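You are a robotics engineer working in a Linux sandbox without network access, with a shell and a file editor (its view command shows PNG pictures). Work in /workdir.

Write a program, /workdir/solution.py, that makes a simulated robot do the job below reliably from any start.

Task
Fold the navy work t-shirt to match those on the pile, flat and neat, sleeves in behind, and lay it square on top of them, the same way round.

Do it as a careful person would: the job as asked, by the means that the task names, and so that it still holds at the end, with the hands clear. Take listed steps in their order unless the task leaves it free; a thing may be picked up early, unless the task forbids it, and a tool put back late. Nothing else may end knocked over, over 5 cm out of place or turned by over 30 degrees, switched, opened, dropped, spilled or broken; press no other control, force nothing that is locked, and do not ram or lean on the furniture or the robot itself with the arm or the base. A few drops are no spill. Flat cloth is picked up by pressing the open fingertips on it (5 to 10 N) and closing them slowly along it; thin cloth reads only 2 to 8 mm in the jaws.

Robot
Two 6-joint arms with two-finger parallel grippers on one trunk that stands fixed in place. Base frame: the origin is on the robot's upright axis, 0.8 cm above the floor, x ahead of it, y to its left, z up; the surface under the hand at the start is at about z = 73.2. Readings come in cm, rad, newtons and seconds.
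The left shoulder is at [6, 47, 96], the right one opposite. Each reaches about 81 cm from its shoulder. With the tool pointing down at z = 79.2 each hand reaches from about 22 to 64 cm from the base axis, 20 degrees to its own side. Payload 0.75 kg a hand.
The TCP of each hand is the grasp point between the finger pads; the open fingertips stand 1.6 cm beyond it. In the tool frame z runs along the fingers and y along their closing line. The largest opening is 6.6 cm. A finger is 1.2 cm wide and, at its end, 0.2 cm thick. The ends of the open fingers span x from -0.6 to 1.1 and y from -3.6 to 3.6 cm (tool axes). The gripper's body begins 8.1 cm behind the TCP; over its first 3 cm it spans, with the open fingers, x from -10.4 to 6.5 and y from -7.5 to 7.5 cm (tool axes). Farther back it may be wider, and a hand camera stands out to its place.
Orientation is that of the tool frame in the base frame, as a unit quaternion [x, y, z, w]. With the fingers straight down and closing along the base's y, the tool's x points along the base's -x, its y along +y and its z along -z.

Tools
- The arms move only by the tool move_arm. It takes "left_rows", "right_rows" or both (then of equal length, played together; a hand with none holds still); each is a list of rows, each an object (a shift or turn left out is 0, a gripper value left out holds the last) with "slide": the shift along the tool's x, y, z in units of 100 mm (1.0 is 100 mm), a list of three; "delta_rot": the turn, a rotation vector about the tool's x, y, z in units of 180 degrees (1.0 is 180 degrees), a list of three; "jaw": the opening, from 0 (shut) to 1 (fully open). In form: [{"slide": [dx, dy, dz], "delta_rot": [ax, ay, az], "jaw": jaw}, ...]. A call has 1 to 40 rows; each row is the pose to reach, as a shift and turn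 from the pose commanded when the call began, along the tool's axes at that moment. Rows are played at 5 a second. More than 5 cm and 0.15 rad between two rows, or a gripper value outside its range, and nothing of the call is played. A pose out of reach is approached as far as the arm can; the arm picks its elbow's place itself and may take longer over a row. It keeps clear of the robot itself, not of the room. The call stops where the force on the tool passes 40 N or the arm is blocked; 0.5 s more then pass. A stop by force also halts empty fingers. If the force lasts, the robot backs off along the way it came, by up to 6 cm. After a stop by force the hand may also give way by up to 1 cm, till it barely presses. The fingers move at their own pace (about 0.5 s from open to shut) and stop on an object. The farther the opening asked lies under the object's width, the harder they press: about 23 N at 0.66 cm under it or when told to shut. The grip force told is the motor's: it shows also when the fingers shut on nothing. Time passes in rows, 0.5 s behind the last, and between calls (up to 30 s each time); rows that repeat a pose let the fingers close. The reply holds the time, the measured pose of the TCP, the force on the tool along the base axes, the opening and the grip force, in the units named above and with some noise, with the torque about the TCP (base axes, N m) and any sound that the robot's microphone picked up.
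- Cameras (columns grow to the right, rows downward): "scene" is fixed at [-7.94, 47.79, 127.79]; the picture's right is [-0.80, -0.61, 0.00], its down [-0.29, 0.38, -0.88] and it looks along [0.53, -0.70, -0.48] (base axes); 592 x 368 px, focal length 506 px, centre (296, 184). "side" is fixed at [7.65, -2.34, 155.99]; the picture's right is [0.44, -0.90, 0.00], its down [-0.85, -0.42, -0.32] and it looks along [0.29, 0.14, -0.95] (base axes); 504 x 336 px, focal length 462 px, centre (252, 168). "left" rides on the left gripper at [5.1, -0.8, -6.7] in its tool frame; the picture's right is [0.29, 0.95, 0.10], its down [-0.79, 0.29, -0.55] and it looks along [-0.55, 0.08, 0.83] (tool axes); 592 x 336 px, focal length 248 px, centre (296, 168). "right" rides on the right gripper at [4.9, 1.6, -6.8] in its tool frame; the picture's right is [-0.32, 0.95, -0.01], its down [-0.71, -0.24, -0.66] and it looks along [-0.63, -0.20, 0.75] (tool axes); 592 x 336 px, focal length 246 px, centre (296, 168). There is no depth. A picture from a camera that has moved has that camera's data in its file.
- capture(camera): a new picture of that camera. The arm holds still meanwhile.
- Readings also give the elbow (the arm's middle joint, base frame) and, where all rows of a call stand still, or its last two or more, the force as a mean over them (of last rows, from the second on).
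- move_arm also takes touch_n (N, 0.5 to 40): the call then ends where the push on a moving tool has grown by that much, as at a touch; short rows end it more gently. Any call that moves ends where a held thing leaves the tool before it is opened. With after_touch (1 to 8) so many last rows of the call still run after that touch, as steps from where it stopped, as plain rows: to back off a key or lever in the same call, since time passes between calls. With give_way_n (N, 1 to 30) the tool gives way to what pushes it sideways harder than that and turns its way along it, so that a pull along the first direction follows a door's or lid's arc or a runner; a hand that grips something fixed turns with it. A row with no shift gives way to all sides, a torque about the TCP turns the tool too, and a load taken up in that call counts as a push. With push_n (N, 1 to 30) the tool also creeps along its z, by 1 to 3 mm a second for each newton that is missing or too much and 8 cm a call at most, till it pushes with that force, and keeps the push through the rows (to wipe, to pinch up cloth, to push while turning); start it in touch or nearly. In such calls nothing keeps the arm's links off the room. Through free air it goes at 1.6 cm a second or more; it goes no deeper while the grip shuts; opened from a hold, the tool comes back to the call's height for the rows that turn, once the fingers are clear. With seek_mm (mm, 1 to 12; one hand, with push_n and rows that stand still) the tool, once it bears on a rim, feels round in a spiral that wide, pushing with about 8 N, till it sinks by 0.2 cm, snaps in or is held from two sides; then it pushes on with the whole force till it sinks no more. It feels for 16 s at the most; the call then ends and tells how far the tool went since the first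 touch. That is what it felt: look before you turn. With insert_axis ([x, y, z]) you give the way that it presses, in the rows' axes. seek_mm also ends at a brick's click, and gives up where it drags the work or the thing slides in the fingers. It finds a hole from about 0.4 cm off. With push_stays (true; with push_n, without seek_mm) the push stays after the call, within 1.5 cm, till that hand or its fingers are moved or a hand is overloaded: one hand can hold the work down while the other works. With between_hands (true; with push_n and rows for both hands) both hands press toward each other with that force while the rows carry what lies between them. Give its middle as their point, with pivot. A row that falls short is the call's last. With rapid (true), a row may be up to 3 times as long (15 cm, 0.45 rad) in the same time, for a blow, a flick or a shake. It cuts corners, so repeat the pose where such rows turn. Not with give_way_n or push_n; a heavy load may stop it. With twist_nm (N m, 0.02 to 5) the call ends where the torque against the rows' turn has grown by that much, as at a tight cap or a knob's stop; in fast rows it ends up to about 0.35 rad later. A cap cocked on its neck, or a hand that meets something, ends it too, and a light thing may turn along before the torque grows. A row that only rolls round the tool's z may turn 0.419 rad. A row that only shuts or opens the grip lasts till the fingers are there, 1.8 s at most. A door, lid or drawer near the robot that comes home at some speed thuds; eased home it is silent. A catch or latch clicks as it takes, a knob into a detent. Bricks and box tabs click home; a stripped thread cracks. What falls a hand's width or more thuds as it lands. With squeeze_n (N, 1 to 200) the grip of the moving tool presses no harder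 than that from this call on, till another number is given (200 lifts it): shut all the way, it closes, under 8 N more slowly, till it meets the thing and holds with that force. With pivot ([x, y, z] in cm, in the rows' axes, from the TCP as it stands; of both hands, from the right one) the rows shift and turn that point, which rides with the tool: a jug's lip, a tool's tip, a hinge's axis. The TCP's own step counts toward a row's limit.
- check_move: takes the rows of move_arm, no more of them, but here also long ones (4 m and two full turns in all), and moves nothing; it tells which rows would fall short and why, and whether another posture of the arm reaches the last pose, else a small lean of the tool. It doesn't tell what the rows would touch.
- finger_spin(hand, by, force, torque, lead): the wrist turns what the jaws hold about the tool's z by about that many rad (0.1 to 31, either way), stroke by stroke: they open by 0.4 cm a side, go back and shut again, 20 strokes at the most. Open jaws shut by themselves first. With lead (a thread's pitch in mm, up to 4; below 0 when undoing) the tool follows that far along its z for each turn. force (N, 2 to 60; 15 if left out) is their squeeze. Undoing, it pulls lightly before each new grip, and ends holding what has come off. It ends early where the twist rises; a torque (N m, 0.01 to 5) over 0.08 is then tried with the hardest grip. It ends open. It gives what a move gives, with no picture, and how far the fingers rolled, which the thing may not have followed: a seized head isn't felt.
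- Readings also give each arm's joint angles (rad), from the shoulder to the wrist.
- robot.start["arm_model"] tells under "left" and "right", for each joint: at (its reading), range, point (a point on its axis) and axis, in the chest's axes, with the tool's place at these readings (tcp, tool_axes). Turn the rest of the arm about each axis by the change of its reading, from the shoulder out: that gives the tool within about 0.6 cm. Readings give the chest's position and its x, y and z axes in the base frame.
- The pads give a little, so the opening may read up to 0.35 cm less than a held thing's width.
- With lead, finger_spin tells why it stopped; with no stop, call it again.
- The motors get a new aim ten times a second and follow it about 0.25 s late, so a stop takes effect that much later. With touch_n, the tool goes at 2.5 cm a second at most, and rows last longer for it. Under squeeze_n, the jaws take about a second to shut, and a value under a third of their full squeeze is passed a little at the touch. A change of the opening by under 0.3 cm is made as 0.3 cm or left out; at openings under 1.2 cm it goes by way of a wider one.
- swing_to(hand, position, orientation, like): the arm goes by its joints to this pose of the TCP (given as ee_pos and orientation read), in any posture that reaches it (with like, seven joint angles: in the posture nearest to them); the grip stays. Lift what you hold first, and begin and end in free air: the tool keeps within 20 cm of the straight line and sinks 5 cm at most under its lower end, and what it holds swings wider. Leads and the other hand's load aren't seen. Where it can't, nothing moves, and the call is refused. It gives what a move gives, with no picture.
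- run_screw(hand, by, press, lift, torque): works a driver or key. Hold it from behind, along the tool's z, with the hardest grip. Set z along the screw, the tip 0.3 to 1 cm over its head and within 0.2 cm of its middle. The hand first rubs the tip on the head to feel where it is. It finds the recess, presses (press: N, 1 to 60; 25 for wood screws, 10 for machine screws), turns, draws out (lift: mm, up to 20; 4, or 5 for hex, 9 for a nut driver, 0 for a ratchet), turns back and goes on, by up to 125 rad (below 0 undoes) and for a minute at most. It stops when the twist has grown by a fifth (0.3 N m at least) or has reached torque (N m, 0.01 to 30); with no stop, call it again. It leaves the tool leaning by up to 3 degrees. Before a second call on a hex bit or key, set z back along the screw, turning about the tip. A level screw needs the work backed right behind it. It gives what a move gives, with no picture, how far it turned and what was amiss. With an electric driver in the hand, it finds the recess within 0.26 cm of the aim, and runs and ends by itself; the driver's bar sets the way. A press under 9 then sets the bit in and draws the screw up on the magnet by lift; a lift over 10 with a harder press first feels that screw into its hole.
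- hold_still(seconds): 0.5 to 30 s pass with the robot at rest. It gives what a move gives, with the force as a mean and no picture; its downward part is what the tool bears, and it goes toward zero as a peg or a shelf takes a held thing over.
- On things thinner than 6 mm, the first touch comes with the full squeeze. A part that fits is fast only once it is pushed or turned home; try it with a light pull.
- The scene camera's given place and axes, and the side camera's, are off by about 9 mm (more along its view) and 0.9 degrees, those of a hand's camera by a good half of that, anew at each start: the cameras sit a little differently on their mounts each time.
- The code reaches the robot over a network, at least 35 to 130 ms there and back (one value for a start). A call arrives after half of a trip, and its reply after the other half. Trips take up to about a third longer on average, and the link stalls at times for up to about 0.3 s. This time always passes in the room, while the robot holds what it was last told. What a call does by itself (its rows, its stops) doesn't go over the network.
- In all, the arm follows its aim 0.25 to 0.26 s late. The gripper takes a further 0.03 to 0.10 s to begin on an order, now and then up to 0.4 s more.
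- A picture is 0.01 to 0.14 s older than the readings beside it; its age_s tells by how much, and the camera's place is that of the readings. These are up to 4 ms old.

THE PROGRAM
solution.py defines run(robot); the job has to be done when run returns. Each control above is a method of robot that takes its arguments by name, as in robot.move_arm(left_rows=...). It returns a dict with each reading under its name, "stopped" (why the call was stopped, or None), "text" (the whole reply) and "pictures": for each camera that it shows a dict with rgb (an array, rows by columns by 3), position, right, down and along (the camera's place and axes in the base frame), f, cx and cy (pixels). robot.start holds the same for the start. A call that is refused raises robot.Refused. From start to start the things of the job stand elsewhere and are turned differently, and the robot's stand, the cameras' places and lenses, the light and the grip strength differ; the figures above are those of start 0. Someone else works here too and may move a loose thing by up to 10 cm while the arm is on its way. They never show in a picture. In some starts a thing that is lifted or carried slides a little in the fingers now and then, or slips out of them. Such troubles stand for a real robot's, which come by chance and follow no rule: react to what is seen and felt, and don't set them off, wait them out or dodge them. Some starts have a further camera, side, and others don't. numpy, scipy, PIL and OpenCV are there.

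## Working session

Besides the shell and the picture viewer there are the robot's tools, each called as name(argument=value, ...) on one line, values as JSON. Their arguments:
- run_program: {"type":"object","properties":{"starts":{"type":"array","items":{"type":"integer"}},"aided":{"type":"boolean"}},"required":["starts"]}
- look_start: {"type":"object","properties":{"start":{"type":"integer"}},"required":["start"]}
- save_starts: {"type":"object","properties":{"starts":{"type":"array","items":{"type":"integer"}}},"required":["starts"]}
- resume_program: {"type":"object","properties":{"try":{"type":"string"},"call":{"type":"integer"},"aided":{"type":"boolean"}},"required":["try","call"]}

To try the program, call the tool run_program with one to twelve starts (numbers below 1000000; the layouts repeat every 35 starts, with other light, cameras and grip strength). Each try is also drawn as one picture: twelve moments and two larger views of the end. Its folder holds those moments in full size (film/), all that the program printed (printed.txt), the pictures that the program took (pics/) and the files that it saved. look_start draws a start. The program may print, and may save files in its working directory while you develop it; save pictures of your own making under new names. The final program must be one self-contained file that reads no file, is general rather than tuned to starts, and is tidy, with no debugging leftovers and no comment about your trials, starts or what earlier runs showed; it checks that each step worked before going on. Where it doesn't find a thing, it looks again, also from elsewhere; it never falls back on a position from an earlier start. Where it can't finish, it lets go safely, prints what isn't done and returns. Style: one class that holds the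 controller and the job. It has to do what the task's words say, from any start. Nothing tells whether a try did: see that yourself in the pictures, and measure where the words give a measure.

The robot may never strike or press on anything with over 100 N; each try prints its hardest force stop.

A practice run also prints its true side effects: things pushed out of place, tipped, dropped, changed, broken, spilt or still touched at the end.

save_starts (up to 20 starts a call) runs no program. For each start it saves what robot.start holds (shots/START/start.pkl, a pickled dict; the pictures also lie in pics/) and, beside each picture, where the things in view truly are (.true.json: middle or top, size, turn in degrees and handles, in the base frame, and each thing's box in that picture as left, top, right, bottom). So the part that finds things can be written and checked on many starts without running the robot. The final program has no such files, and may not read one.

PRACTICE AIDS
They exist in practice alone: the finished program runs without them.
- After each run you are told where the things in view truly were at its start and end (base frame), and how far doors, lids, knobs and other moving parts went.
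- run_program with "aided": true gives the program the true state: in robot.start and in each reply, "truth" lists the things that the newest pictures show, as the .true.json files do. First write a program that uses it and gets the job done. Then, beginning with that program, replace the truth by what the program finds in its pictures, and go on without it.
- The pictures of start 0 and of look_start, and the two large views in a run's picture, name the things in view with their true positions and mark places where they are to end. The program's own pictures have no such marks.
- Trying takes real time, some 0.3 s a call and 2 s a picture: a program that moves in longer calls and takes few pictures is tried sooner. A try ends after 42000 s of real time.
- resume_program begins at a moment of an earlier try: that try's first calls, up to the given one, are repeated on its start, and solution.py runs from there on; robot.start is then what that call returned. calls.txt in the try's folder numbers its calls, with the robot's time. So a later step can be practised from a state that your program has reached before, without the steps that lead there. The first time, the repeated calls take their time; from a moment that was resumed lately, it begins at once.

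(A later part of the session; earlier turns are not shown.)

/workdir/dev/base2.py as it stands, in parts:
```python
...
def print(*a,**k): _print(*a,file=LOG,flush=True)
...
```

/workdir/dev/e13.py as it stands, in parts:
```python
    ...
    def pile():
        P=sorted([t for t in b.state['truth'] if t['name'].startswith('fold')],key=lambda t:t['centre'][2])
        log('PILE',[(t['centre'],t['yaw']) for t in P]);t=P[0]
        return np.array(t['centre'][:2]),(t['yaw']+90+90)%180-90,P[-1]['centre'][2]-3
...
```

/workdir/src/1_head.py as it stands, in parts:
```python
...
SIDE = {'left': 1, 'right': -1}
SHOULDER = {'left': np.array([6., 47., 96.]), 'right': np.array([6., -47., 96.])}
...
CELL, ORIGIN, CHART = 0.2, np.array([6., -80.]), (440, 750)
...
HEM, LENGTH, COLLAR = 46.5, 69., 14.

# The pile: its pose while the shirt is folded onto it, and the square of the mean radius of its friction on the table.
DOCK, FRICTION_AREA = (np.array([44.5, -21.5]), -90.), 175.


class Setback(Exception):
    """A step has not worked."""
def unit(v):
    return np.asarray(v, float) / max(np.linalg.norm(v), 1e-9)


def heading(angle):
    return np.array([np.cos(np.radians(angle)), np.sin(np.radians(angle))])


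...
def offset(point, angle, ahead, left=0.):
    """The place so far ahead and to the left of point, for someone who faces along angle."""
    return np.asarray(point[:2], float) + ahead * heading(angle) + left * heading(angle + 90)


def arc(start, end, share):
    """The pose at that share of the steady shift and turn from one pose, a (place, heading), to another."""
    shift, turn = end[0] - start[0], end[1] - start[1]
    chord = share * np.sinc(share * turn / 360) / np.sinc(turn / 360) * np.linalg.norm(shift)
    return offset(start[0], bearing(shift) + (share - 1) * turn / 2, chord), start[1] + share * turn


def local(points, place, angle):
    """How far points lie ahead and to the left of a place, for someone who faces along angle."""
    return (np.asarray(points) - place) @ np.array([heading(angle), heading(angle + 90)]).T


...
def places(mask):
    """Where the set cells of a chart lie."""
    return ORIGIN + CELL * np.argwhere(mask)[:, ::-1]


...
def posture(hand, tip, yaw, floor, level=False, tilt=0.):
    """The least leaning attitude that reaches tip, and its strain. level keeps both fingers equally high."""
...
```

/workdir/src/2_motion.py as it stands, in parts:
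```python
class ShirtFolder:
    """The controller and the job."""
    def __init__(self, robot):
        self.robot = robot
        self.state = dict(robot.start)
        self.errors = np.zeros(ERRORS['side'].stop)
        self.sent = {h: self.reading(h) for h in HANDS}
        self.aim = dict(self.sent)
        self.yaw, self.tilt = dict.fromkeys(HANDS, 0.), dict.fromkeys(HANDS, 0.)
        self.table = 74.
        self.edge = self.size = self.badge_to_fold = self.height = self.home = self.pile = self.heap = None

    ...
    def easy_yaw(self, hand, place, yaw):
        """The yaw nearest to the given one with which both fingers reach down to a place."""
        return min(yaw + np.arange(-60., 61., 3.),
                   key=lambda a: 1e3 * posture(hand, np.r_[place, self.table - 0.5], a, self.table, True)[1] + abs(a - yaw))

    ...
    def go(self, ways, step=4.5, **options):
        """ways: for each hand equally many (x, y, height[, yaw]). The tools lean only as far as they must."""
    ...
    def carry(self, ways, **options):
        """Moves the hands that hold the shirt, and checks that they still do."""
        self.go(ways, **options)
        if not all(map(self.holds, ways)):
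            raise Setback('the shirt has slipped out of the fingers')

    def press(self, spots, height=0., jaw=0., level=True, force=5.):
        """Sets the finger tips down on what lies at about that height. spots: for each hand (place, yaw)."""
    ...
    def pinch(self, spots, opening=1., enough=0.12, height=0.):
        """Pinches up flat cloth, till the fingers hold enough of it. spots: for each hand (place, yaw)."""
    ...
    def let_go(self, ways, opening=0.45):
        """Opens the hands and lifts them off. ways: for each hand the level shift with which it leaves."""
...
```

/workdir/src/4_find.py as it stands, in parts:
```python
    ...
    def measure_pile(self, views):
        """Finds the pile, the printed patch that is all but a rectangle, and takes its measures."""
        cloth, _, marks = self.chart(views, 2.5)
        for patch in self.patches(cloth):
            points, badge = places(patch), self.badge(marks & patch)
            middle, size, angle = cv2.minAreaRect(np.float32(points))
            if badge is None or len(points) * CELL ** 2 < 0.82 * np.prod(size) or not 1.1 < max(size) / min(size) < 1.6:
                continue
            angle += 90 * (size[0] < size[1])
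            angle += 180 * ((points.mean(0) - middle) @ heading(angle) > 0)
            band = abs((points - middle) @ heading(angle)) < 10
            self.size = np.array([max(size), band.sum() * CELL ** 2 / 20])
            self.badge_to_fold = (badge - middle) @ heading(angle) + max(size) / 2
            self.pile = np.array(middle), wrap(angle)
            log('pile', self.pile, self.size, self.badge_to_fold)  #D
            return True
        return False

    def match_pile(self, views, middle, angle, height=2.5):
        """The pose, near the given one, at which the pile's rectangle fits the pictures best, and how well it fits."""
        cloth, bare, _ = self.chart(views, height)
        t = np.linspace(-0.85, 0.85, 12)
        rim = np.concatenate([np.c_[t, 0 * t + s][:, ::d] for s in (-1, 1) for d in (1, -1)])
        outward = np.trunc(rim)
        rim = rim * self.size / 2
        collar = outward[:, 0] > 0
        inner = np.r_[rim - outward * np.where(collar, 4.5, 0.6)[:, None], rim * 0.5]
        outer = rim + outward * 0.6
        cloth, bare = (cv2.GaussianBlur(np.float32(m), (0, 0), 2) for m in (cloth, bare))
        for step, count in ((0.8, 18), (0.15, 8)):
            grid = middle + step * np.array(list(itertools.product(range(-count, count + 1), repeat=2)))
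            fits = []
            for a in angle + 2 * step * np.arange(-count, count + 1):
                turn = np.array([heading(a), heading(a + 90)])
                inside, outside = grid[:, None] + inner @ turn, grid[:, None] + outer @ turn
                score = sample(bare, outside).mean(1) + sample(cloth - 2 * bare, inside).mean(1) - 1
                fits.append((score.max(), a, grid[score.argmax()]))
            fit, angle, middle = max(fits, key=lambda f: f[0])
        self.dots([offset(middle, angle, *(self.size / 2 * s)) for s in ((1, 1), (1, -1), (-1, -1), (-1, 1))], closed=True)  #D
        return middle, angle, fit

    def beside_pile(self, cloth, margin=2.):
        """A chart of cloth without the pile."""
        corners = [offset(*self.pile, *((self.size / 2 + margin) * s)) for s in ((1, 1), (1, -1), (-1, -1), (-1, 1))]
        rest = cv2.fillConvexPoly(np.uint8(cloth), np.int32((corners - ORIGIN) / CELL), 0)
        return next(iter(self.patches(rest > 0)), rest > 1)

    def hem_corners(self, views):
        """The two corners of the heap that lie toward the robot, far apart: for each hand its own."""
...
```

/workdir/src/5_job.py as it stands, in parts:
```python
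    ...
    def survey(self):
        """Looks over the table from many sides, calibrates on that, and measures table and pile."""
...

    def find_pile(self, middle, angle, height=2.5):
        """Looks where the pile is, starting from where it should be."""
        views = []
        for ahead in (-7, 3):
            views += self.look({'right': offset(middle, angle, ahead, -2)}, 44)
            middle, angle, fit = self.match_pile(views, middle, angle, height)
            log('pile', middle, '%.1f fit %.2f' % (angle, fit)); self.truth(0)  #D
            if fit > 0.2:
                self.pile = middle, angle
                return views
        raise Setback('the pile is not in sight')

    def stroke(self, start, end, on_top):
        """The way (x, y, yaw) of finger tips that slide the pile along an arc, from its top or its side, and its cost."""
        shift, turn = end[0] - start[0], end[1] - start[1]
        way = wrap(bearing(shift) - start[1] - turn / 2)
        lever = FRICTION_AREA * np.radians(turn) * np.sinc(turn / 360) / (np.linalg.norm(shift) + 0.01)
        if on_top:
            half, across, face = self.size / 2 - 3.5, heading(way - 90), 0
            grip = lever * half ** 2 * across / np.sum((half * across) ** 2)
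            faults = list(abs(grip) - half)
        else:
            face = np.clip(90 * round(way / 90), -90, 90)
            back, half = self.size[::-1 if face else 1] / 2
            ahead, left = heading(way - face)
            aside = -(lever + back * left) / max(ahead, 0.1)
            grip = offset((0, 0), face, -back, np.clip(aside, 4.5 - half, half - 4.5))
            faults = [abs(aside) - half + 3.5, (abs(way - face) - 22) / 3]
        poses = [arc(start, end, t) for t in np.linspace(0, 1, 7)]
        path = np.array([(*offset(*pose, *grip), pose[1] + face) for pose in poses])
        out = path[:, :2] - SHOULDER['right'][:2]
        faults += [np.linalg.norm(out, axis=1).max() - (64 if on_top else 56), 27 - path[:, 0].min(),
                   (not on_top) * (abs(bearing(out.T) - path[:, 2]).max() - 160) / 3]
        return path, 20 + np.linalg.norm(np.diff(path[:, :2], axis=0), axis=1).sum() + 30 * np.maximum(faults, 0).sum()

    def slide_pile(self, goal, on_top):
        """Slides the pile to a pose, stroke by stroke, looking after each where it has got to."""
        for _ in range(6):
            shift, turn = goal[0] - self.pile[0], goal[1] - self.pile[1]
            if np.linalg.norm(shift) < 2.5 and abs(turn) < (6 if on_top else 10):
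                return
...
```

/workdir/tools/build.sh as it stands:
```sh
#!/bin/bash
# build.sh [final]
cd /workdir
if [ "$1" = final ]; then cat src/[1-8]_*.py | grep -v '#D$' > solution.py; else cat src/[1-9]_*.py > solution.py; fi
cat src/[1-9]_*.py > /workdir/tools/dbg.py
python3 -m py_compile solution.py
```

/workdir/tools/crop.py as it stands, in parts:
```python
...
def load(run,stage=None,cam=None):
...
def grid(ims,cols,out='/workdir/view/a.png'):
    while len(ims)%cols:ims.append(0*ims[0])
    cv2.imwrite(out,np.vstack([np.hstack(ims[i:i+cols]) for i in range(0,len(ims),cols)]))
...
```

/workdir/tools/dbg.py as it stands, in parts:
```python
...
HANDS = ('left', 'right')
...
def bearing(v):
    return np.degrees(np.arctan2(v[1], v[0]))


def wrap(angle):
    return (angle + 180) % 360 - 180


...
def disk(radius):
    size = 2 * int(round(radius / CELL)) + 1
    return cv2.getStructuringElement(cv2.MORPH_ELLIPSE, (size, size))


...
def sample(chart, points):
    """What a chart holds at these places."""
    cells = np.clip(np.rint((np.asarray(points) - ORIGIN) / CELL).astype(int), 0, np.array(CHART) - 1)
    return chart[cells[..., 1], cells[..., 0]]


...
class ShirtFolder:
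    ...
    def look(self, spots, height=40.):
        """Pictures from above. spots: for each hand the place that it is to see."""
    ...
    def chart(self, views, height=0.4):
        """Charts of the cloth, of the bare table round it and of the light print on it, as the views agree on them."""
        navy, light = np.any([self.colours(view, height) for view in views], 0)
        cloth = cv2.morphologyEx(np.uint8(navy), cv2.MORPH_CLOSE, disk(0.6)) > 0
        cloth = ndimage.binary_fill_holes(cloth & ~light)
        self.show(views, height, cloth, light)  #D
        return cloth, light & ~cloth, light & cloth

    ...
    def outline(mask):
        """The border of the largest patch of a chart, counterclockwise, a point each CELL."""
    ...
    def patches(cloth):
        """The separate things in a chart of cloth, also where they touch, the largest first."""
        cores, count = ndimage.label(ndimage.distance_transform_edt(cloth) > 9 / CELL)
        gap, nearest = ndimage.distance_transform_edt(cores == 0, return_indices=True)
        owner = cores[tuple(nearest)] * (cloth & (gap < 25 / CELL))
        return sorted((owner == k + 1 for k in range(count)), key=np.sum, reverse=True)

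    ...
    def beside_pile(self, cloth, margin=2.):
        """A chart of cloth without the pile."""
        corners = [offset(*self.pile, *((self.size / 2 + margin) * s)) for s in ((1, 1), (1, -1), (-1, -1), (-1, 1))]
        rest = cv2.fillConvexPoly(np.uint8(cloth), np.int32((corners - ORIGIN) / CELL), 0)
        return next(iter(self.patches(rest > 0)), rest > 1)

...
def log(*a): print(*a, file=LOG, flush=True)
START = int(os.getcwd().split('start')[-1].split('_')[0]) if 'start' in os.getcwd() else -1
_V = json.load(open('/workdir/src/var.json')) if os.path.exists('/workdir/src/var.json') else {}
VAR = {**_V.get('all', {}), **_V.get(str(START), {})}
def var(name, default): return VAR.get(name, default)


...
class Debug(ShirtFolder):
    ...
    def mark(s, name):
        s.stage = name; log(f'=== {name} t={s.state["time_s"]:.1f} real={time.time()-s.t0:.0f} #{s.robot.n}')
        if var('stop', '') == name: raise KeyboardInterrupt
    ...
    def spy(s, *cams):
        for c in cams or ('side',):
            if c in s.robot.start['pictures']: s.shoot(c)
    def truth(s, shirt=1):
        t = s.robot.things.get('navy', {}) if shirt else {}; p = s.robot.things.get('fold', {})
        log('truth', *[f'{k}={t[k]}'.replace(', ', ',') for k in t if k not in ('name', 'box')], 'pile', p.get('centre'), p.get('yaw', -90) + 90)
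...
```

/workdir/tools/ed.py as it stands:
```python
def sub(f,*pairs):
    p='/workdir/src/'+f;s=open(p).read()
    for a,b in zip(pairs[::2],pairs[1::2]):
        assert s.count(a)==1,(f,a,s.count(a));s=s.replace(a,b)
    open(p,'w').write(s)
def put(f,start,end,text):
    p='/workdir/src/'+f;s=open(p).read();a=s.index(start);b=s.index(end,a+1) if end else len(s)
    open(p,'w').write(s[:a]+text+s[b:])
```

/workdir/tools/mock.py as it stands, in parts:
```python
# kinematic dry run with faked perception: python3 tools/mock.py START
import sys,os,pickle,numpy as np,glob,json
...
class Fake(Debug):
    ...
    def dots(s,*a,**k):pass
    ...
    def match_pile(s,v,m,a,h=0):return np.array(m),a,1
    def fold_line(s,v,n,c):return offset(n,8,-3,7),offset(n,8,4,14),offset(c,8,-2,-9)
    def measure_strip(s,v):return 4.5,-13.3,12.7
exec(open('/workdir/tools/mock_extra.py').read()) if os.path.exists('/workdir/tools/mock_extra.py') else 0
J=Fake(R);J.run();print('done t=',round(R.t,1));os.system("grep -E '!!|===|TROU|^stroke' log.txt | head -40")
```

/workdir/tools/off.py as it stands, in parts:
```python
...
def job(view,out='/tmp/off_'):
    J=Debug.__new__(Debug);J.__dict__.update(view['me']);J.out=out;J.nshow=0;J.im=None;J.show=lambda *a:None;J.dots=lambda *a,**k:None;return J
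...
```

View /workdir/runs/024_start23/film.png

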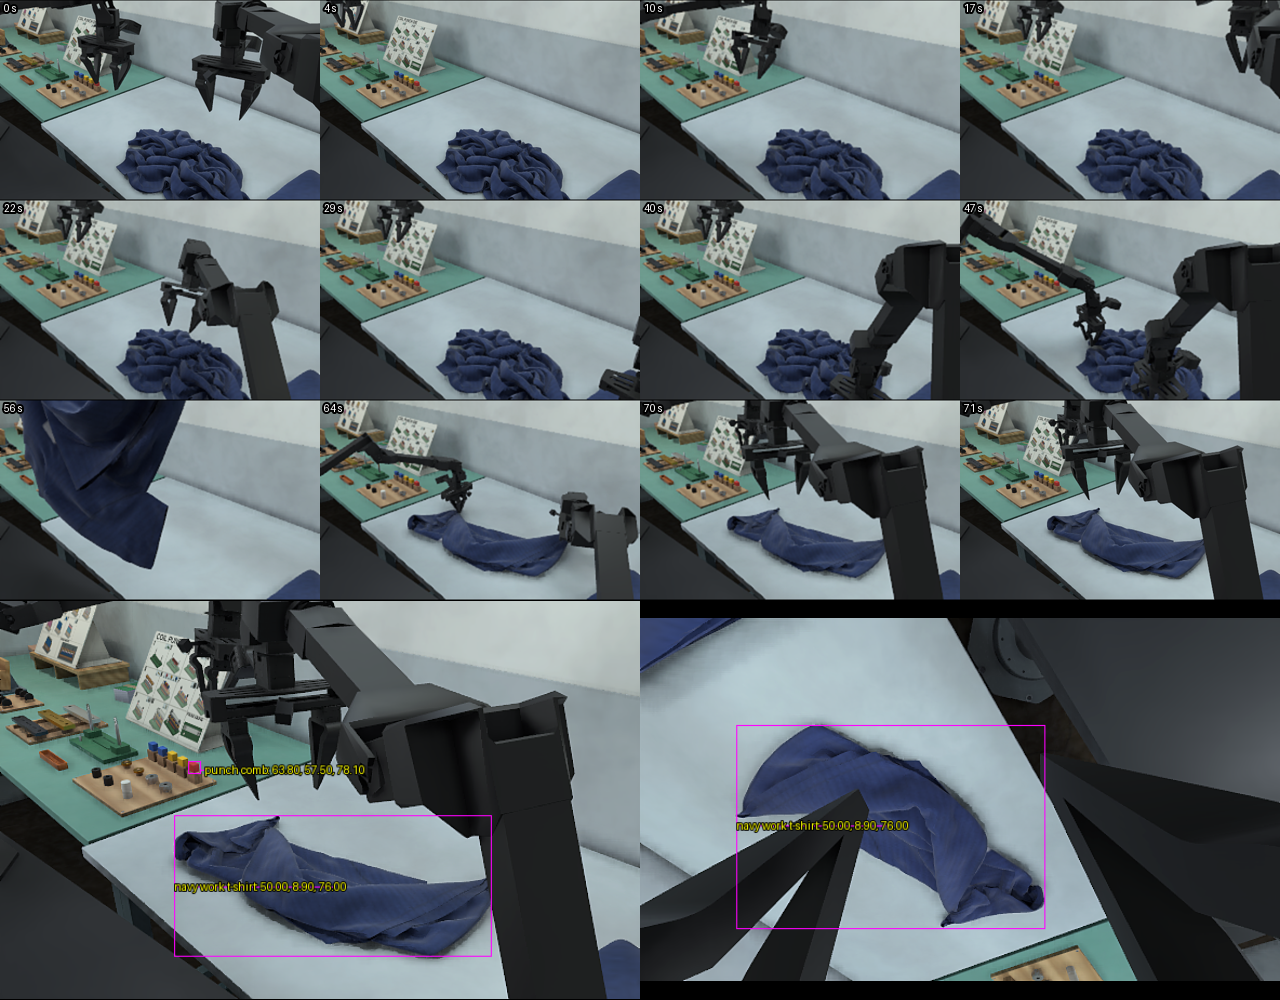

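View /workdir/view/a.png

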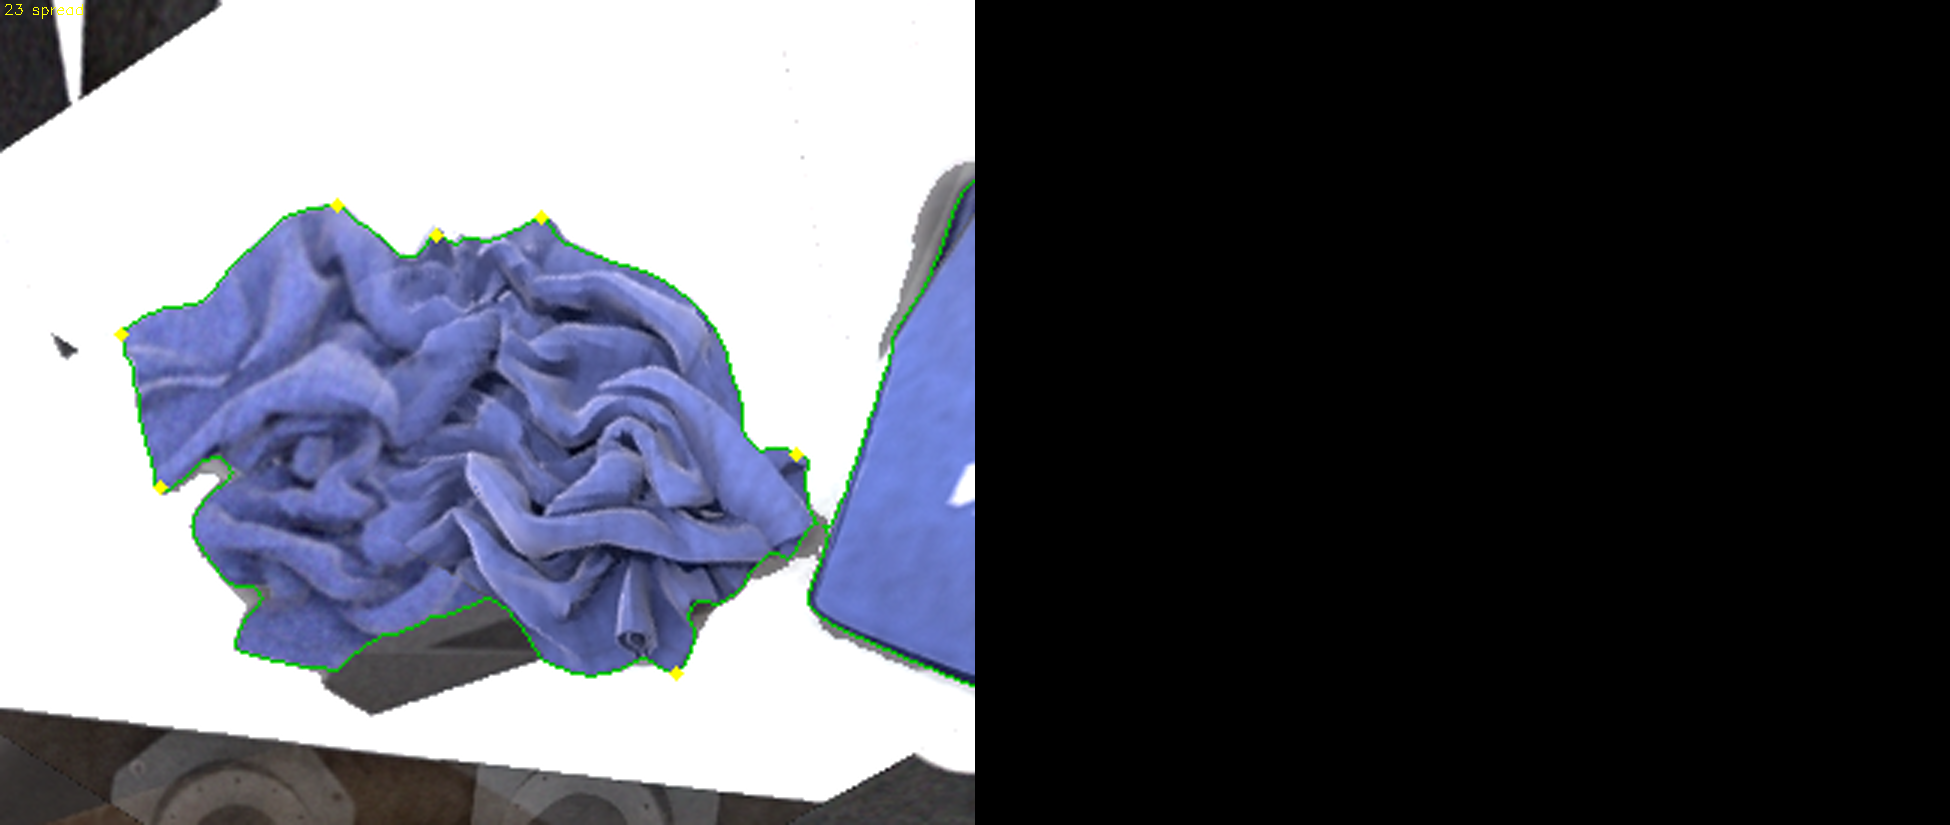

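```bash
cd /workdir && cat tools/off.py tools/crop.py tools/pk.py tools/res.py
```

```text
import sys,glob,pickle,numpy as np,cv2
sys.path.insert(0,'/workdir/tools')
import dbg;from dbg import *
from crop import load
def job(view,out='/tmp/off_'):
    J=Debug.__new__(Debug);J.__dict__.update(view['me']);J.out=out;J.nshow=0;J.im=None;J.show=lambda *a:None;J.dots=lambda *a,**k:None;return J
def draw(J): del J.show,J.dots
# crop.py x0 x1 y0 y1 z res cols  RUN:STAGE:CAM[:index] ...   top view of single calibrated views -> view/a.png
import sys,glob,pickle,cv2,numpy as np
sys.path.insert(0,'/workdir/tools')
from scipy.spatial.transform import Rotation
def load(run,stage=None,cam=None):
    out=[];pics={}
    for f in sorted(glob.glob(f'/workdir/runs/{run}/pics/*.png')):
        if not f.split('/')[-1].startswith('000'):pics.setdefault(f[:-4].split('_')[-1],[]).append(f)
    cnt={}
    for f in sorted(glob.glob(f'/workdir/runs/{run}/v/*.pkl')):
        d=pickle.load(open(f,'rb'));v=d['view'];c=v['cam'];i=cnt.get(c,0);cnt[c]=i+1
        if (stage in(None,v['stage'])) and (cam is None or c in cam):
            v['file']=pics[c][i];v['rgb']=cv2.imread(pics[c][i])[...,::-1].copy();v['me']=d['me'];out.append(v)
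    return out
def top(v,x0,x1,y0,y1,z,res):
    me=v['me'];ch=v['levers']@me['errors'];ax=Rotation.from_rotvec(ch[:3]).apply([v['right'],v['down'],v['along']])
    K=np.array([[v['f'],0,v['cx']],[0,v['f'],v['cy']],[0,0,1]])
    P=np.c_[[0,-1/res,0],[-1/res,0,0],np.r_[x1,y1,me['table']+z]-v['position']-ch[3:]]
    im=cv2.warpPerspective(v['rgb'],K@ax@P,(int((y1-y0)*res),int((x1-x0)*res)),flags=cv2.INTER_CUBIC|cv2.WARP_INVERSE_MAP)
    return np.uint8(np.clip(im[...,::-1]*(330/np.percentile(v['rgb'].reshape(-1,3),90,axis=0)[::-1]),0,255)).copy()
def grid(ims,cols,out='/workdir/view/a.png'):
    while len(ims)%cols:ims.append(0*ims[0])
    cv2.imwrite(out,np.vstack([np.hstack(ims[i:i+cols]) for i in range(0,len(ims),cols)]))
if __name__=='__main__':
    a=list(map(float,sys.argv[1:7]));ims=[]
    for s in sys.argv[8:]:
        r,st,c,*i=s.split(':');V=load(r.replace('_','_start'),st,[c])
        if not V:continue
        im=top(V[int(i[0]) if i else 0],*a);cv2.putText(im,r,(2,12),0,0.45,(0,0,255),1);ims.append(im)
    grid(ims,int(sys.argv[7]))
# pk.py cols RUN:STAGE:CAM[:index] ... : packet seen from above in the true pile's frame, with the pile's true box
import sys,cv2,numpy as np
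sys.path.insert(0,'/workdir/tools')
from crop import load,grid
from scipy.spatial.transform import Rotation
def view(v,c,yaw,z,res=7,H=25):
    me=v['me'];ch=v['levers']@me['errors'];ax=Rotation.from_rotvec(ch[:3]).apply([v['right'],v['down'],v['along']])
    K=np.array([[v['f'],0,v['cx']],[0,v['f'],v['cy']],[0,0,1]]);a=np.radians(yaw)
    u=np.array([np.cos(a),np.sin(a),0]);w=np.array([-np.sin(a),np.cos(a),0])
    P=np.c_[-w/res,-u/res,np.r_[c[:2],z]+H*(u+w)-v['position']-ch[3:]]
    im=cv2.warpPerspective(v['rgb'],K@ax@P,(2*H*res,2*H*res),flags=cv2.INTER_CUBIC|cv2.WARP_INVERSE_MAP)
    im=np.uint8(np.clip(im[...,::-1]*(330/np.percentile(v['rgb'].reshape(-1,3),90,axis=0)[::-1]),0,255)).copy()
    cv2.rectangle(im,(int((H-14.3)*res),int((H-18.6)*res)),(int((H+14.3)*res),int((H+18.6)*res)),(0,0,255),1)
    return im
if __name__=='__main__':
    ims=[]
    for s in sys.argv[2:]:
        r,st,c,*i=s.split(':');V=load(r.replace('_','_start',1),st,[c])
        if not V:continue
        v=V[int(i[0]) if i else -1];p=v['things']['fold']
        im=view(v,np.array(p['centre']),p['yaw']+90,p['centre'][2]+2.2);cv2.putText(im,r+' '+c,(2,12),0,0.45,(0,0,255),1);ims.append(im)
    grid(ims,int(sys.argv[1]))
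# res.py RUN [stage]: true box of the shirt relative to the pile at the last truth of a stage
import sys,glob,re,ast,numpy as np
np.set_printoptions(precision=1,suppress=True,linewidth=200)
def truths(f):
    st='';out=[]
    for l in open(f):
        if l.startswith('==='): st=l.split()[1]
        if l.startswith('truth') and 'corners=' in l:
            d={k:ast.literal_eval(v) for k,v in re.findall(r'(\w+)=(\S+)',l)}
            m=re.search(r'pile (\[.*\]) (\S+)',l)
            if m: d['pile']=np.array(ast.literal_eval(m[1]));d['yaw']=float(m[2])
            out.append((st,d))
    return out
if __name__=='__main__':
  for f in sorted(glob.glob(f'/workdir/runs/{sys.argv[1]}_start*/log.txt')):
    T=[d for s,d in truths(f) if s==(sys.argv[2] if len(sys.argv)>2 else 'check')]
    if not T: continue
    d=T[-1];a=np.radians(d['yaw']);R=np.array([[np.cos(a),-np.sin(a),0],[np.sin(a),np.cos(a),0],[0,0,1]])
    c=(np.array(d['corners'])-d['pile'])@R;o=(np.array(d['own_corners'])-d['pile'])@R;n=(np.array(d['neck'])-d['pile'])@R
    e=[c[1,:2]-c[0,:2],c[2,:2]-c[1,:2]];e.sort(key=lambda v:-abs(v[0])/np.linalg.norm(v))
    print(f.split('start')[1][:-8].rjust(4),'L %.1f W %.1f turn %.0f'%(np.linalg.norm(e[0]),np.linalg.norm(e[1]),np.degrees(np.arctan(e[0][1]/e[0][0]))),'mid',c.mean(0)[:2],'top %.1f'%(d['top_z']-d['pile'][2]),'neck',n[:2],'hem',o[0],o[1],'slv',o[2,:2],o[3,:2],d['lies_open'])
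```

```bash
cd /workdir && cat > /tmp/t.py <<'E'
import sys;sys.path.insert(0,'/workdir/tools')
from off import *
V=load('024_start23','spread',HANDS);J=job(V[-1])
cloth,bare,_=J.chart(V);line=J.outline(J.beside_pile(cloth))
k=np.linalg.norm(line-(31.6,9.3),axis=1).argmin();span=8
before, after = line - np.roll(line, span, 0), np.roll(line, -span, 0) - line
turn = wrap(bearing(after.T) - bearing(before.T))
print(line[k],turn[k-10:k+10]);print(sample(cv2.dilate(np.uint8(bare), disk(1.4)), line)[k-10:k+10])
im=np.uint8(np.dstack([cloth*255,bare*120,J.beside_pile(cloth)*200]));cv2.imwrite('/workdir/view/a.png',np.hstack([im.transpose(1,0,2)[::-1,::-1][104:]]+[v['rgb'][...,::-1] for v in V]))
E
python3 /tmp/t.py
```

```text
[43.21  8.29] [-33.88 -21.62  -6.76  10.06  23.51  30.05  30.85  29.07  26.61  22.73  16.8    9.92   4.22   1.11   0.16   0.01   0.     0.    -0.    -0.01]
[1 1 1 1 1 1 0 0 0 0 0 0 0 0 0 0 0 0 0 0]
```

View /workdir/view/a.png

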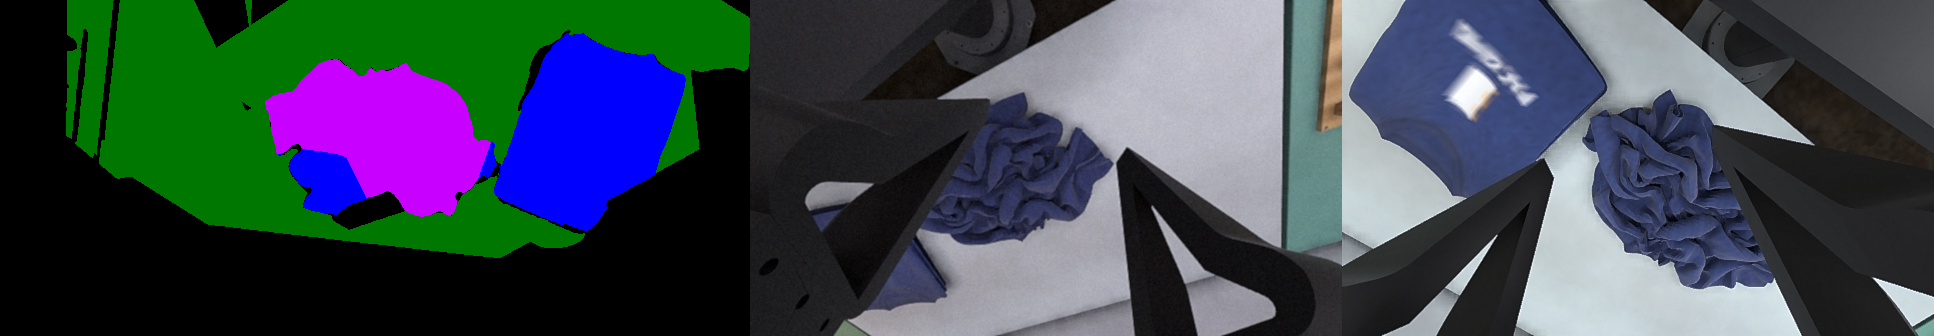

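```bash
cd /workdir && python3 - <<'E'
import sys; sys.path.insert(0,'tools')
from ed import *
sub('1_head.py',"""# The pile: its pose while the shirt is folded onto it, and the square of the mean radius of its friction on the table.
DOCK, FRICTION_AREA = (np.array([44.5, -21.5]), -90.), 175.
""","""# The pile: its pose while the shirt is folded onto it, and the radius of its friction when it is pulled or pushed.
DOCK, PULL_RADIUS, PUSH_RADIUS = (np.array([48., -22.]), -55.), 17.3, 13.2
""")
sub('4_find.py',"""        rest = cv2.fillConvexPoly(np.uint8(cloth), np.int32((corners - ORIGIN) / CELL), 0)
        return next(iter(self.patches(rest > 0)), rest > 1)
""","""        labels, _ = ndimage.label(cv2.fillConvexPoly(np.uint8(cloth), np.int32((corners - ORIGIN) / CELL), 0))
        return labels == 1 + np.bincount(labels.ravel(), minlength=2)[1:].argmax()
""",
"""            self.badge_to_fold = (badge - middle) @ heading(angle) + max(size) / 2
            self.pile = np.array(middle), wrap(angle)
            log('pile', self.pile, self.size, self.badge_to_fold)  #D
""","""            self.pile = np.array(middle), wrap(angle)
            self.print = local(places(marks & patch)[::12], *self.pile)
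            log('pile', self.pile, self.size, local(badge, *self.pile), len(self.print))  #D
""",
"""        cloth, bare, _ = self.chart(views, height)
        t = np.linspace""","""        cloth, bare, marks = (cv2.GaussianBlur(np.float32(m), (0, 0), 2) for m in self.chart(views, height))
        t = np.linspace""",
"""        cloth, bare = (cv2.GaussianBlur(np.float32(m), (0, 0), 2) for m in (cloth, bare))
""","",
"""                inside, outside = grid[:, None] + inner @ turn, grid[:, None] + outer @ turn
                score = sample(bare, outside).mean(1) + sample(cloth - 2 * bare, inside).mean(1) - 1
""","""                score = sum(sample(chart, grid[:, None] + points @ turn).mean(1)
                            for chart, points in ((bare, outer), (cloth - 2 * bare - 1, inner), (marks, self.print)))
""")
sub('2_motion.py',"self.badge_to_fold = ","self.print = ")
put('4_find.py',"    def fold_line(",None,'''    def waist(self, views, corners):
        """On the shirt laid with its hem flat: where the fold across meets each side. corners are guesses."""
        line = self.outline(self.beside_pile(self.chart(views)[0], 0.5))
        ends = {}
        for h, corner in corners.items():
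            ahead, out = ((line - corner) * (1, SIDE[h])).T
            hem = ahead[(abs(ahead) < 8) & (abs(out + 5.5) < 3)]
            if len(hem) < 15:
                raise Setback('the hem is not in sight')
            fold = np.median(hem) - var('d', 32.)
            side = out[(abs(ahead - fold - 8) < 6) & (abs(out) < 7)]
            if len(side) < 15:
                raise Setback('the side of the shirt is not in sight')
            ends[h] = corner + (fold, (np.median(side) - var('win', 2.2)) * SIDE[h])
            log('waist', h, 'hem %.1f +-%.1f side %.1f +-%.1f' % (np.median(hem), np.std(hem), np.median(side), np.std(side)), ends[h])  #D
        self.dots(ends.values())  #D
        return ends

    def fold_line(self, views, neck, corner):
        """On the shirt folded in half: the collar's left tip and the ends of the left fold. neck and corner are guesses."""
        cloth, bare, _ = self.chart(views)
        line = self.outline(cloth)
        corners = self.corners(line, bare, 30)
        self.dots(line[corners], (0, 255, 255))  #D
        near = np.flatnonzero(np.linalg.norm(line - neck - (-3, COLLAR / 2 + 1), axis=1) < 10)
        ends = [k for k in corners if np.linalg.norm(line[k] - corner) < 12]
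        if not len(near) or not ends:
            raise Setback('collar and fold are not both in sight')
        a = near[np.argmin(line[near] @ heading(5))]
        end = max(ends, key=lambda k: line[k] @ heading(55))
        fold = line.take(range(end, end - int(20 / CELL), -1), 0, mode='wrap')
        k = np.argmax(np.linalg.norm(fold - line[end], axis=1) > (HEM - self.size[1]) / 2 + var('hm', 0.5))
        axis = bearing(fold[k + 25] - fold[k - 25]) + 90
        shoulder = offset(line[a], axis, 3.8 + var('sin', 3.), (self.size[1] - COLLAR) / 2 + var('sh', -0.3))
        waist = offset(fold[k], axis, -var('hin', 2.5))
        self.dots([line[a], line[end], shoulder, waist])  #D
        log('fold line', line[a], line[end], shoulder, waist, 'axis %.1f' % axis, 'waist from tip', local(fold[k], line[a], axis))  #D
        return line[a], shoulder, waist

''')
put('5_job.py',"    def find_pile(",None,'''    def find_pile(self, middle, angle, height=2.5):
        """Looks where the pile is, starting from where it should be."""
        views = []
        for ahead in (-7, 3):
            views += self.look({'right': offset(middle, angle, ahead, -2)}, 44)
            *pose, fit = self.match_pile(views, middle, angle, height)
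            log('pile', pose[0], '%.1f fit %.2f' % (pose[1], fit)); self.truth(0)  #D
            if fit > 0.55:
                self.pile = tuple(pose)
                return views
        raise Setback('the pile is not in sight')

    def off_dock(self, pose):
        """How far the pile is from where both hands reach it; up to 1 is near enough."""
        shift = offset(*pose, -self.size[0] / 2) - offset(*DOCK, -self.size[0] / 2)
        return np.hypot(np.linalg.norm(shift) / 4, (pose[1] - DOCK[1]) / 17)

    def pull(self, grip):
        """For a pull at a point of the pile's top toward the dock: its cost, its ends and the pose that it gives."""
        start, end = offset(*self.pile, *grip), offset(*DOCK, *grip)
        skew, arm = wrap(self.pile[1] + bearing(grip) - bearing(end - start)), np.linalg.norm(grip)
        fade = np.exp(-np.linalg.norm(end - start) * arm / (arm ** 2 + PULL_RADIUS ** 2))
        angle = self.pile[1] - skew + 2 * np.degrees(np.arctan(fade * np.tan(np.radians(skew) / 2)))
        pose = offset(end, angle, *-grip), angle
        bad = sum(posture('right', np.r_[p, self.table + self.height], 0., self.table + self.height)[1] for p in (start, end))
        return self.off_dock(pose) + max(abs(skew) - 125, 0) / 5 + 10 * bad, start, end, pose

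    def fetch_pile(self, pin):
        """Pulls the pile to where both hands reach it, while the left hand keeps the shirt in its place."""
        self.mark('fetch')  #D
        self.go({'right': [(36, -22, 28)]})
        self.press({'left': (pin, 20.)}, level=False)
        grips = [g * (self.size / 2 - 3.5) for g in itertools.product(np.linspace(-1, 1, 5), repeat=2) if 1 in np.abs(g)]
        for _ in range(7):
            _, start, end, pose = min(map(self.pull, grips), key=lambda plan: plan[0])
            log('stroke', self.pile, pose, start, end)  #D
            self.press({'right': (start, 0.)}, self.height, jaw=0.2, level=False)
            end = end + unit(end - start)
            self.go({'right': [(*end, self.aim['right'][0][2] - self.table)]}, step=3)
            self.go({'right': [(*end, 14)]})
            self.find_pile(*pose)
            if self.off_dock(self.pile) < 1:
                self.go({'left': [(*pin, 12)]})
                return
        raise Setback('the pile does not slide to its place')

    def push(self, start, end):
        """The way (x, y, yaw) of finger tips that push the pile along an arc between two poses, and its cost."""
        shift, turn = end[0] - start[0], end[1] - start[1]
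        way = wrap(bearing(shift) - start[1] - turn / 2)
        lever = PUSH_RADIUS ** 2 * np.radians(turn) * np.sinc(turn / 360) / (np.linalg.norm(shift) + 0.01)
        face = np.clip(90 * round(way / 90), -90, 90)
        back, half = self.size[::-1 if face else 1] / 2
        ahead, left = heading(way - face)
        aside = -(lever + back * left) / max(ahead, 0.1)
        grip = offset((0, 0), face, -back, np.clip(aside, 4.5 - half, half - 4.5))
        poses = [arc(start, end, t) for t in np.linspace(0, 1, 7)]
        path = np.array([(*offset(*pose, *grip), pose[1] + face) for pose in poses])
        out = path[:, :2] - SHOULDER['right'][:2]
        faults = [abs(aside) - half + 3.5, (abs(way - face) - 22) / 3, np.linalg.norm(out, axis=1).max() - 60,
                  27 - path[:, 0].min(), (abs(bearing(out.T) - path[:, 2]).max() - 160) / 3]
        return path, 20 + np.linalg.norm(np.diff(path[:, :2], axis=0), axis=1).sum() + 30 * np.maximum(faults, 0).sum()

    def return_pile(self):
        """Pushes the pile back to its place, stroke by stroke, looking after each where it has got to."""
        self.mark('return')  #D
        for _ in range(6):
            shift, turn = self.home[0] - self.pile[0], self.home[1] - self.pile[1]
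            if np.linalg.norm(shift) < 2.5 and abs(turn) < 10:
                return
            plans = [(self.home, *self.push(self.pile, self.home))]
            for *aside, share in itertools.product(range(-12, 13, 2), range(-12, 13, 2), (0.2, 0.35, 0.5, 0.65, 0.8)):
                via = self.home[0] - shift / 2 + aside, self.home[1] - share * turn
                if via[0][1] > self.home[0][1] - 5 and via[0][0] > self.edge(via[0][1]) + 17:
                    path, cost = self.push(self.pile, via)
                    plans.append((via, path, cost + self.push(via, self.home)[1]))
            end, path, cost = min(plans, key=lambda plan: plan[2])
            log('stroke', self.pile, end, 'cost %.0f' % cost, path[[0, -1]].ravel())  #D
            first, last = ((*offset(p, p[2], -5.5),) for p in path[[0, -1]])
            self.go({'right': [(*first, 18, path[0, 2]), (*first, 2), *((x, y, 2, yaw) for x, y, yaw in path),
                               (*last, 3), (*last, 18)]}, step=3, jaw=1)
            self.find_pile(*end, 5)
        raise Setback('the pile does not slide to its place')

    def spread(self, views):
        """Lifts the shirt by the corners of its hem, and lays its lower half flat and face up, the hem farthest."""
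        self.mark('spread')  #D
        close = self.look({h: self.heap + (-8, 14 * SIDE[h]) for h in HANDS})
        try:
            corners = self.hem_corners(close)
        except Setback:
            corners = self.hem_corners(views + close)
        log('corners', corners); self.truth()  #D
        yaw = bearing(corners['left'] - corners['right']) - 90
        self.pinch({h: (offset(corners[h], yaw, max(0.6, 20.3 - corners[h][0]), -0.4 * SIDE[h]), yaw) for h in HANDS}, 0.6)
        drop = np.array([max(25., self.edge(7) + 3), 7.])
        length = min(var('len', 47), 76 - drop[0])

        def both(points, twist):
            return {h: [(*drop + (ahead, (HEM / 2 - 1) * SIDE[h]), z, twist * SIDE[h] * np.clip((70 - z) / 25, 0, 1))
                        for ahead, z in points] for h in HANDS}

        zig = var('zig', 0)
        self.carry(both([(9, 35), (2, 70), (-zig, 72)], 0), hold=2)
        self.carry(both([(2 * zig, 59), (-zig, var('low', 43)), (length - 4, 4), (length, 2)], 80), step=3.5)
        self.let_go({h: np.array([0.5, 0.5 * SIDE[h]]) for h in HANDS})
        return {h: drop + (length, HEM / 2 * SIDE[h]) for h in HANDS}

    def fold_in_half(self, corners):
        """Lifts the shirt at the middle of each side, and lays it down with its lower half beneath."""
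        self.mark('half')  #D
        views = self.look({h: corners[h] - (14, 2 * SIDE[h]) for h in HANDS})
        self.spy(); self.truth()  #D
        ends = self.waist(views, corners)
        self.pinch({h: (ends[h], -90. * SIDE[h]) for h in HANDS}, var('op1', 0.7), 0.2)
        half = np.linalg.norm(ends['left'] - ends['right']) / 2 + var('taut1', 0.2)
        neck, axis = np.array([max(29., self.edge(0) + 4), var('neck', 1.)]), 8.

        def both(points):
            return {h: [(*offset(neck, axis, ahead, half * SIDE[h]), max(z, self.height + 2.5) if h == 'right' else z,
                         axis - 90 * SIDE[h]) for ahead, z in points] for h in HANDS}

        self.carry(both([(6, 18), (-2, 40), (-4, 42)]), hold=2)
        self.spy('scene')  #D
        self.carry(both([(-2, 38), (11, 27), (32, 3), (35, 1.5)]), step=3.5)
        self.let_go({h: np.array([0.5, 0.5 * SIDE[h]]) for h in HANDS})
        return neck, offset(neck, axis, 35.5, HEM / 2)

    def fold_sides(self, neck, corner):
        """Hangs the shirt from one fold line, and lays it on the pile, out and back, so that both sides end up beneath."""
        self.mark('sides')  #D
        views = self.look({'left': corner + (-8, -6), 'right': neck + (4, 4)})
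        self.spy(); self.truth()  #D
        tip, shoulder, waist = self.fold_line(views, neck, corner)
        span = np.linalg.norm(waist - shoulder) + var('taut2', 0.3)
        self.fetch_pile(shoulder + (1, -4))
        self.mark('sides')  #D
        waist = self.fold_line(self.look({'left': corner + (-8, -6), 'right': neck + (4, 4)}), neck, corner)[2]
        self.spy(); self.truth()  #D
        axis = bearing(waist - shoulder)
        self.go({'left': [(*waist - (4, 0), 16, axis - 180)]})
        self.pinch({'left': (waist, self.easy_yaw('left', waist, axis - 180)),
                    'right': (shoulder, self.easy_yaw('right', shoulder, axis))}, enough=0.47)
        end, out = offset(*self.pile, -2.1, var('near', 0.9) - self.size[1] / 2), self.pile[1] + 90
        start = (shoulder + waist) / 2
        stages = [(start + t * (end - start), axis + k * (out + 90 - axis), z)
                  for t, k, z in ((0.1, 0.15, 20), (0.4, 0.5, 46), (1, 1, 55 + self.height))]
        self.carry({h: [(*offset(middle, angle, SIDE[h] * span / 2), z, angle - 180 * (h == 'left'))
                        for middle, angle, z in stages] for h in HANDS}, hold=3)
        self.spy('side', 'scene'); self.truth()  #D
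        turn = {'left': self.size[1] + var('tl', 2.), 'right': self.size[1] + var('tr', 3.5)}

        def both(points):
            return {h: [(*offset(end, out, ahead + k * turn[h], SIDE[h] * span / 2), z + k * turn[h] + self.height)
                        for k, ahead, z in points] for h in HANDS}

        self.carry(both([(0, 4, 52), (1, 4, -5), (1, -7, -0.5), (1, -12, -6), (0, 3, 4.5), (0, 0, 2)]), step=3.2)
        self.spy('side', 'scene')  #D
        self.let_go({h: offset((0, 0), out, 0, 0.7 * SIDE[h]) for h in HANDS})
        self.mark('check')  #D
        self.go({'left': [(30, 30, 30, 0)], 'right': [(*self.aim['right'][0][:2], 26, 30)]})
        self.match_pile(self.look({'right': offset(*self.pile, -7)}, 44) + self.look({'right': offset(*self.pile, 7)}, 44), *self.pile, 5); self.spy('side', 'scene'); self.truth()  #D

    def run(self):
        try:
            self.fold_sides(*self.fold_in_half(self.spread(self.survey())))
            self.return_pile()
            self.spy('side', 'scene'); self.truth()  #D
        except (Setback, self.robot.Refused) as trouble:
            print(f'Not done: {trouble}')
            log('TROUBLE', trouble); self.spy('side', 'left', 'right')  #D


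def run(robot):
    ShirtFolder(robot).run()
''')
s=open('tools/mock.py').read()
s=s.replace("    def fold_line(s,v,n,c):return offset(n,8,-3,7),offset(n,8,4,14),offset(c,8,-2,-9)\n","    def fold_line(s,v,n,c):return offset(n,8,-1,7),offset(n,8,5.8,13.7),offset(c,8,-2.5,-9.7)\n")
s=s.replace("    def measure_strip(s,v):return 4.5,-13.3,12.7\n","    def waist(s,v,c):return {h:c[h]-(32,2.2*SIDE[h]) for h in HANDS}\n")
open('tools/mock.py','w').write(s)
open('src/var.json','w').write('{"all":{}}')
E
tools/build.sh; python3 tools/mock.py 5 | sed 's/array//g; s/np.float64//g' | cut -c1-220
```

```text
=== survey t=0.0 real=0 #0
=== spread t=30.1 real=0 #37
  !! strain right [ 74.06 -15.25  75.62] 2.387541634342214
=== half t=52.4 real=1 #46
=== sides t=70.7 real=1 #57
=== fetch t=73.4 real=1 #61
stroke (([ 55.39, -36.07]), (-7.431434631347656)) (([ 48.12, -21.64]), (-53.76685420745743)) [ 40.1  -44.54] [ 31.43 -16.43]
=== sides t=89.5 real=1 #71
=== check t=129.6 real=1 #99
=== return t=135.7 real=1 #106
stroke (([ 48.12, -21.64]), (-53.76685420745743)) (([ 55.76, -32.86]), (-16.69851854656961)) cost 67 [ 36.01  -8.73 -53.77  38.31 -29.86 -16.7 ]
stroke (([ 55.76, -32.86]), (-16.69851854656961)) (([ 55.39, -36.07]), (-7.431434631347656)) cost 25 [  50.08  -16.67 -106.7    47.18  -21.01  -97.43]
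spread limit right [ 71.6 -15.5  77.4] [ 0.5   1.22  0.    0.68 -0.39  0.48  2.17] 58.85244708903273
spread limit right [ 72.8 -15.5  76.6] [ 0.51  1.29  0.    0.62 -0.65  0.44  2.39] 59.262957724123495
spread limit right [ 72.8 -15.5  76.6] [ 0.51  1.29  0.    0.62 -0.65  0.44  2.39] 59.262957724123495
spread limit right [ 73.1 -15.7  77.2] [ 0.51  1.28  0.    0.61 -0.63  0.45  2.36] 59.290167102419254
spread limit right [ 73.2 -16.   78.1] [ 0.47  1.22  0.    0.71 -0.42  0.33  2.2 ] 58.58772862115871
done t= 157.9
```

```bash
cd /workdir && python3 - <<'E'
import sys,json; sys.path.insert(0,'tools')
from ed import *
sub('4_find.py',"""        ends = {}
        for h, corner in corners.items():
            ahead, out = ((line - corner) * (1, SIDE[h])).T
""","""        ends, axis = {}, bearing(corners['left'] - corners['right']) - 90
        for h, corner in corners.items():
            ahead, out = (local(line, corner, axis) * (1, SIDE[h])).T
""","corner + (fold, (np.median(side) - var('win', 2.2)) * SIDE[h])","offset(corner, axis, fold, (np.median(side) - var('win', 2.2)) * SIDE[h])")
sub('5_job.py',"""        drop = np.array([max(25., self.edge(7) + 3), 7.])
        length = min(var('len', 47), 76 - drop[0])
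""","""        drop, axis = np.array([max(25., self.edge(8) + 2), 8.]), -5.
        length = min(var('len', 47), 73.5 - drop[0])
""","""            return {h: [(*drop + (ahead, (HEM / 2 - 1) * SIDE[h]), z, twist * SIDE[h] * np.clip((70 - z) / 25, 0, 1))
                        for ahead, z in points] for h in HANDS}
""","""            return {h: [(*self.over(offset(drop, axis, ahead, (HEM / 2 - 1) * SIDE[h]), z),
                         axis + twist * SIDE[h] * np.clip((70 - z) / 25, 0, 1)) for ahead, z in points] for h in HANDS}
""","drop + (length, HEM / 2 * SIDE[h])","offset(drop, axis, length, HEM / 2 * SIDE[h])",
"""            return {h: [(*offset(neck, axis, ahead, half * SIDE[h]), max(z, self.height + 2.5) if h == 'right' else z,
                         axis - 90 * SIDE[h]) for ahead, z in points] for h in HANDS}
""","""            return {h: [(*self.over(offset(neck, axis, ahead, half * SIDE[h]), z), axis - 90 * SIDE[h])
                        for ahead, z in points] for h in HANDS}
""","""    def spread(self, views):""","""    def over(self, place, height):
        \"\"\"The point at that height over a place, or higher where the pile is in the way.\"\"\"
        gap = max(abs(local(place, *self.pile)) - self.size / 2)
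        return *place, max(height, (self.height + 2.5) * (gap < 5))

    def spread(self, views):""")
V={'all':{}}
for i,s in enumerate([5,3,26,9,30,28,21,2,1,7,10,23]):
    V[str(s)]=dict(zig=[0,2.5][i%2],d=[31,32.3,33.6][i%3],tl=[2,4][i//2%2],tr=[3.5,5][i//2%2])
json.dump(V,open('src/var.json','w'))
E
tools/build.sh; for s in 5 9 28 26; do python3 tools/mock.py $s | grep -v === | sed 's/array//g; s/np.float64//g' | cut -c1-220; done
```

```text
stroke (([ 55.39, -36.07]), (-7.431434631347656)) (([ 48.12, -21.64]), (-53.76685420745743)) [ 40.1  -44.54] [ 31.43 -16.43]
stroke (([ 48.12, -21.64]), (-53.76685420745743)) (([ 55.76, -32.86]), (-16.69851854656961)) cost 67 [ 36.01  -8.73 -53.77  38.31 -29.86 -16.7 ]
stroke (([ 55.76, -32.86]), (-16.69851854656961)) (([ 55.39, -36.07]), (-7.431434631347656)) cost 25 [  50.08  -16.67 -106.7    47.18  -21.01  -97.43]
done t= 157.5
stroke (([ 52.02, -33.41]), (8.130091667175293)) (([ 48.88, -17.67]), (-40.544594895225586)) [ 39.46 -45.69] [ 31.37 -16.35]
stroke (([ 48.88, -17.67]), (-40.544594895225586)) (([ 48.01, -21.96]), (-55.13800366598723)) [ 66.39 -18.99] [ 64.63 -27.65]
stroke (([ 48.01, -21.96]), (-55.13800366598723)) (([ 54.01, -27.69]), (-23.503955999405967)) cost 73 [ 30.22 -12.83 -55.14  34.08 -29.25 -23.5 ]
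stroke (([ 54.01, -27.69]), (-23.503955999405967)) (([ 52.02, -33.41]), (8.130091667175293)) cost 36 [  47.52   -9.72 -113.5    37.06  -21.53  -81.87]
done t= 167.5
stroke (([ 52.56, -53.12]), (19.983121871948242)) (([ 47.85, -22.21]), (-55.94461447393559)) [ 40.8  -63.05] [ 35.36 -13.21]
stroke (([ 47.85, -22.21]), (-55.94461447393559)) (([ 54.21, -33.66]), (-29.369906752876247)) cost 87 [ 37.4   -7.61 -55.94  38.33 -25.29 -29.37]
stroke (([ 54.21, -33.66]), (-29.369906752876247)) (([ 52.56, -53.12]), (19.983121871948242)) cost 49 [  54.67  -17.72 -119.37   40.77  -42.38  -70.02]
done t= 160.9
stroke (([ 41.7, -41.5]), (0.0)) (([ 48.19, -21.73]), (-53.75287868522024)) [ 27.5  -46.68] [ 35.61 -13.34]
stroke (([ 48.19, -21.73]), (-53.75287868522024)) (([ 50.94, -27.61]), (-34.93937114539315)) cost 78 [ 35.54  -9.05 -53.75  34.88 -19.7  -34.94]
stroke (([ 50.94, -27.61]), (-34.93937114539315)) (([ 41.7, -41.5]), (0.0)) cost 47 [  56.83  -14.82 -124.94   39.2   -27.64  -90.  ]
done t= 160.9
```

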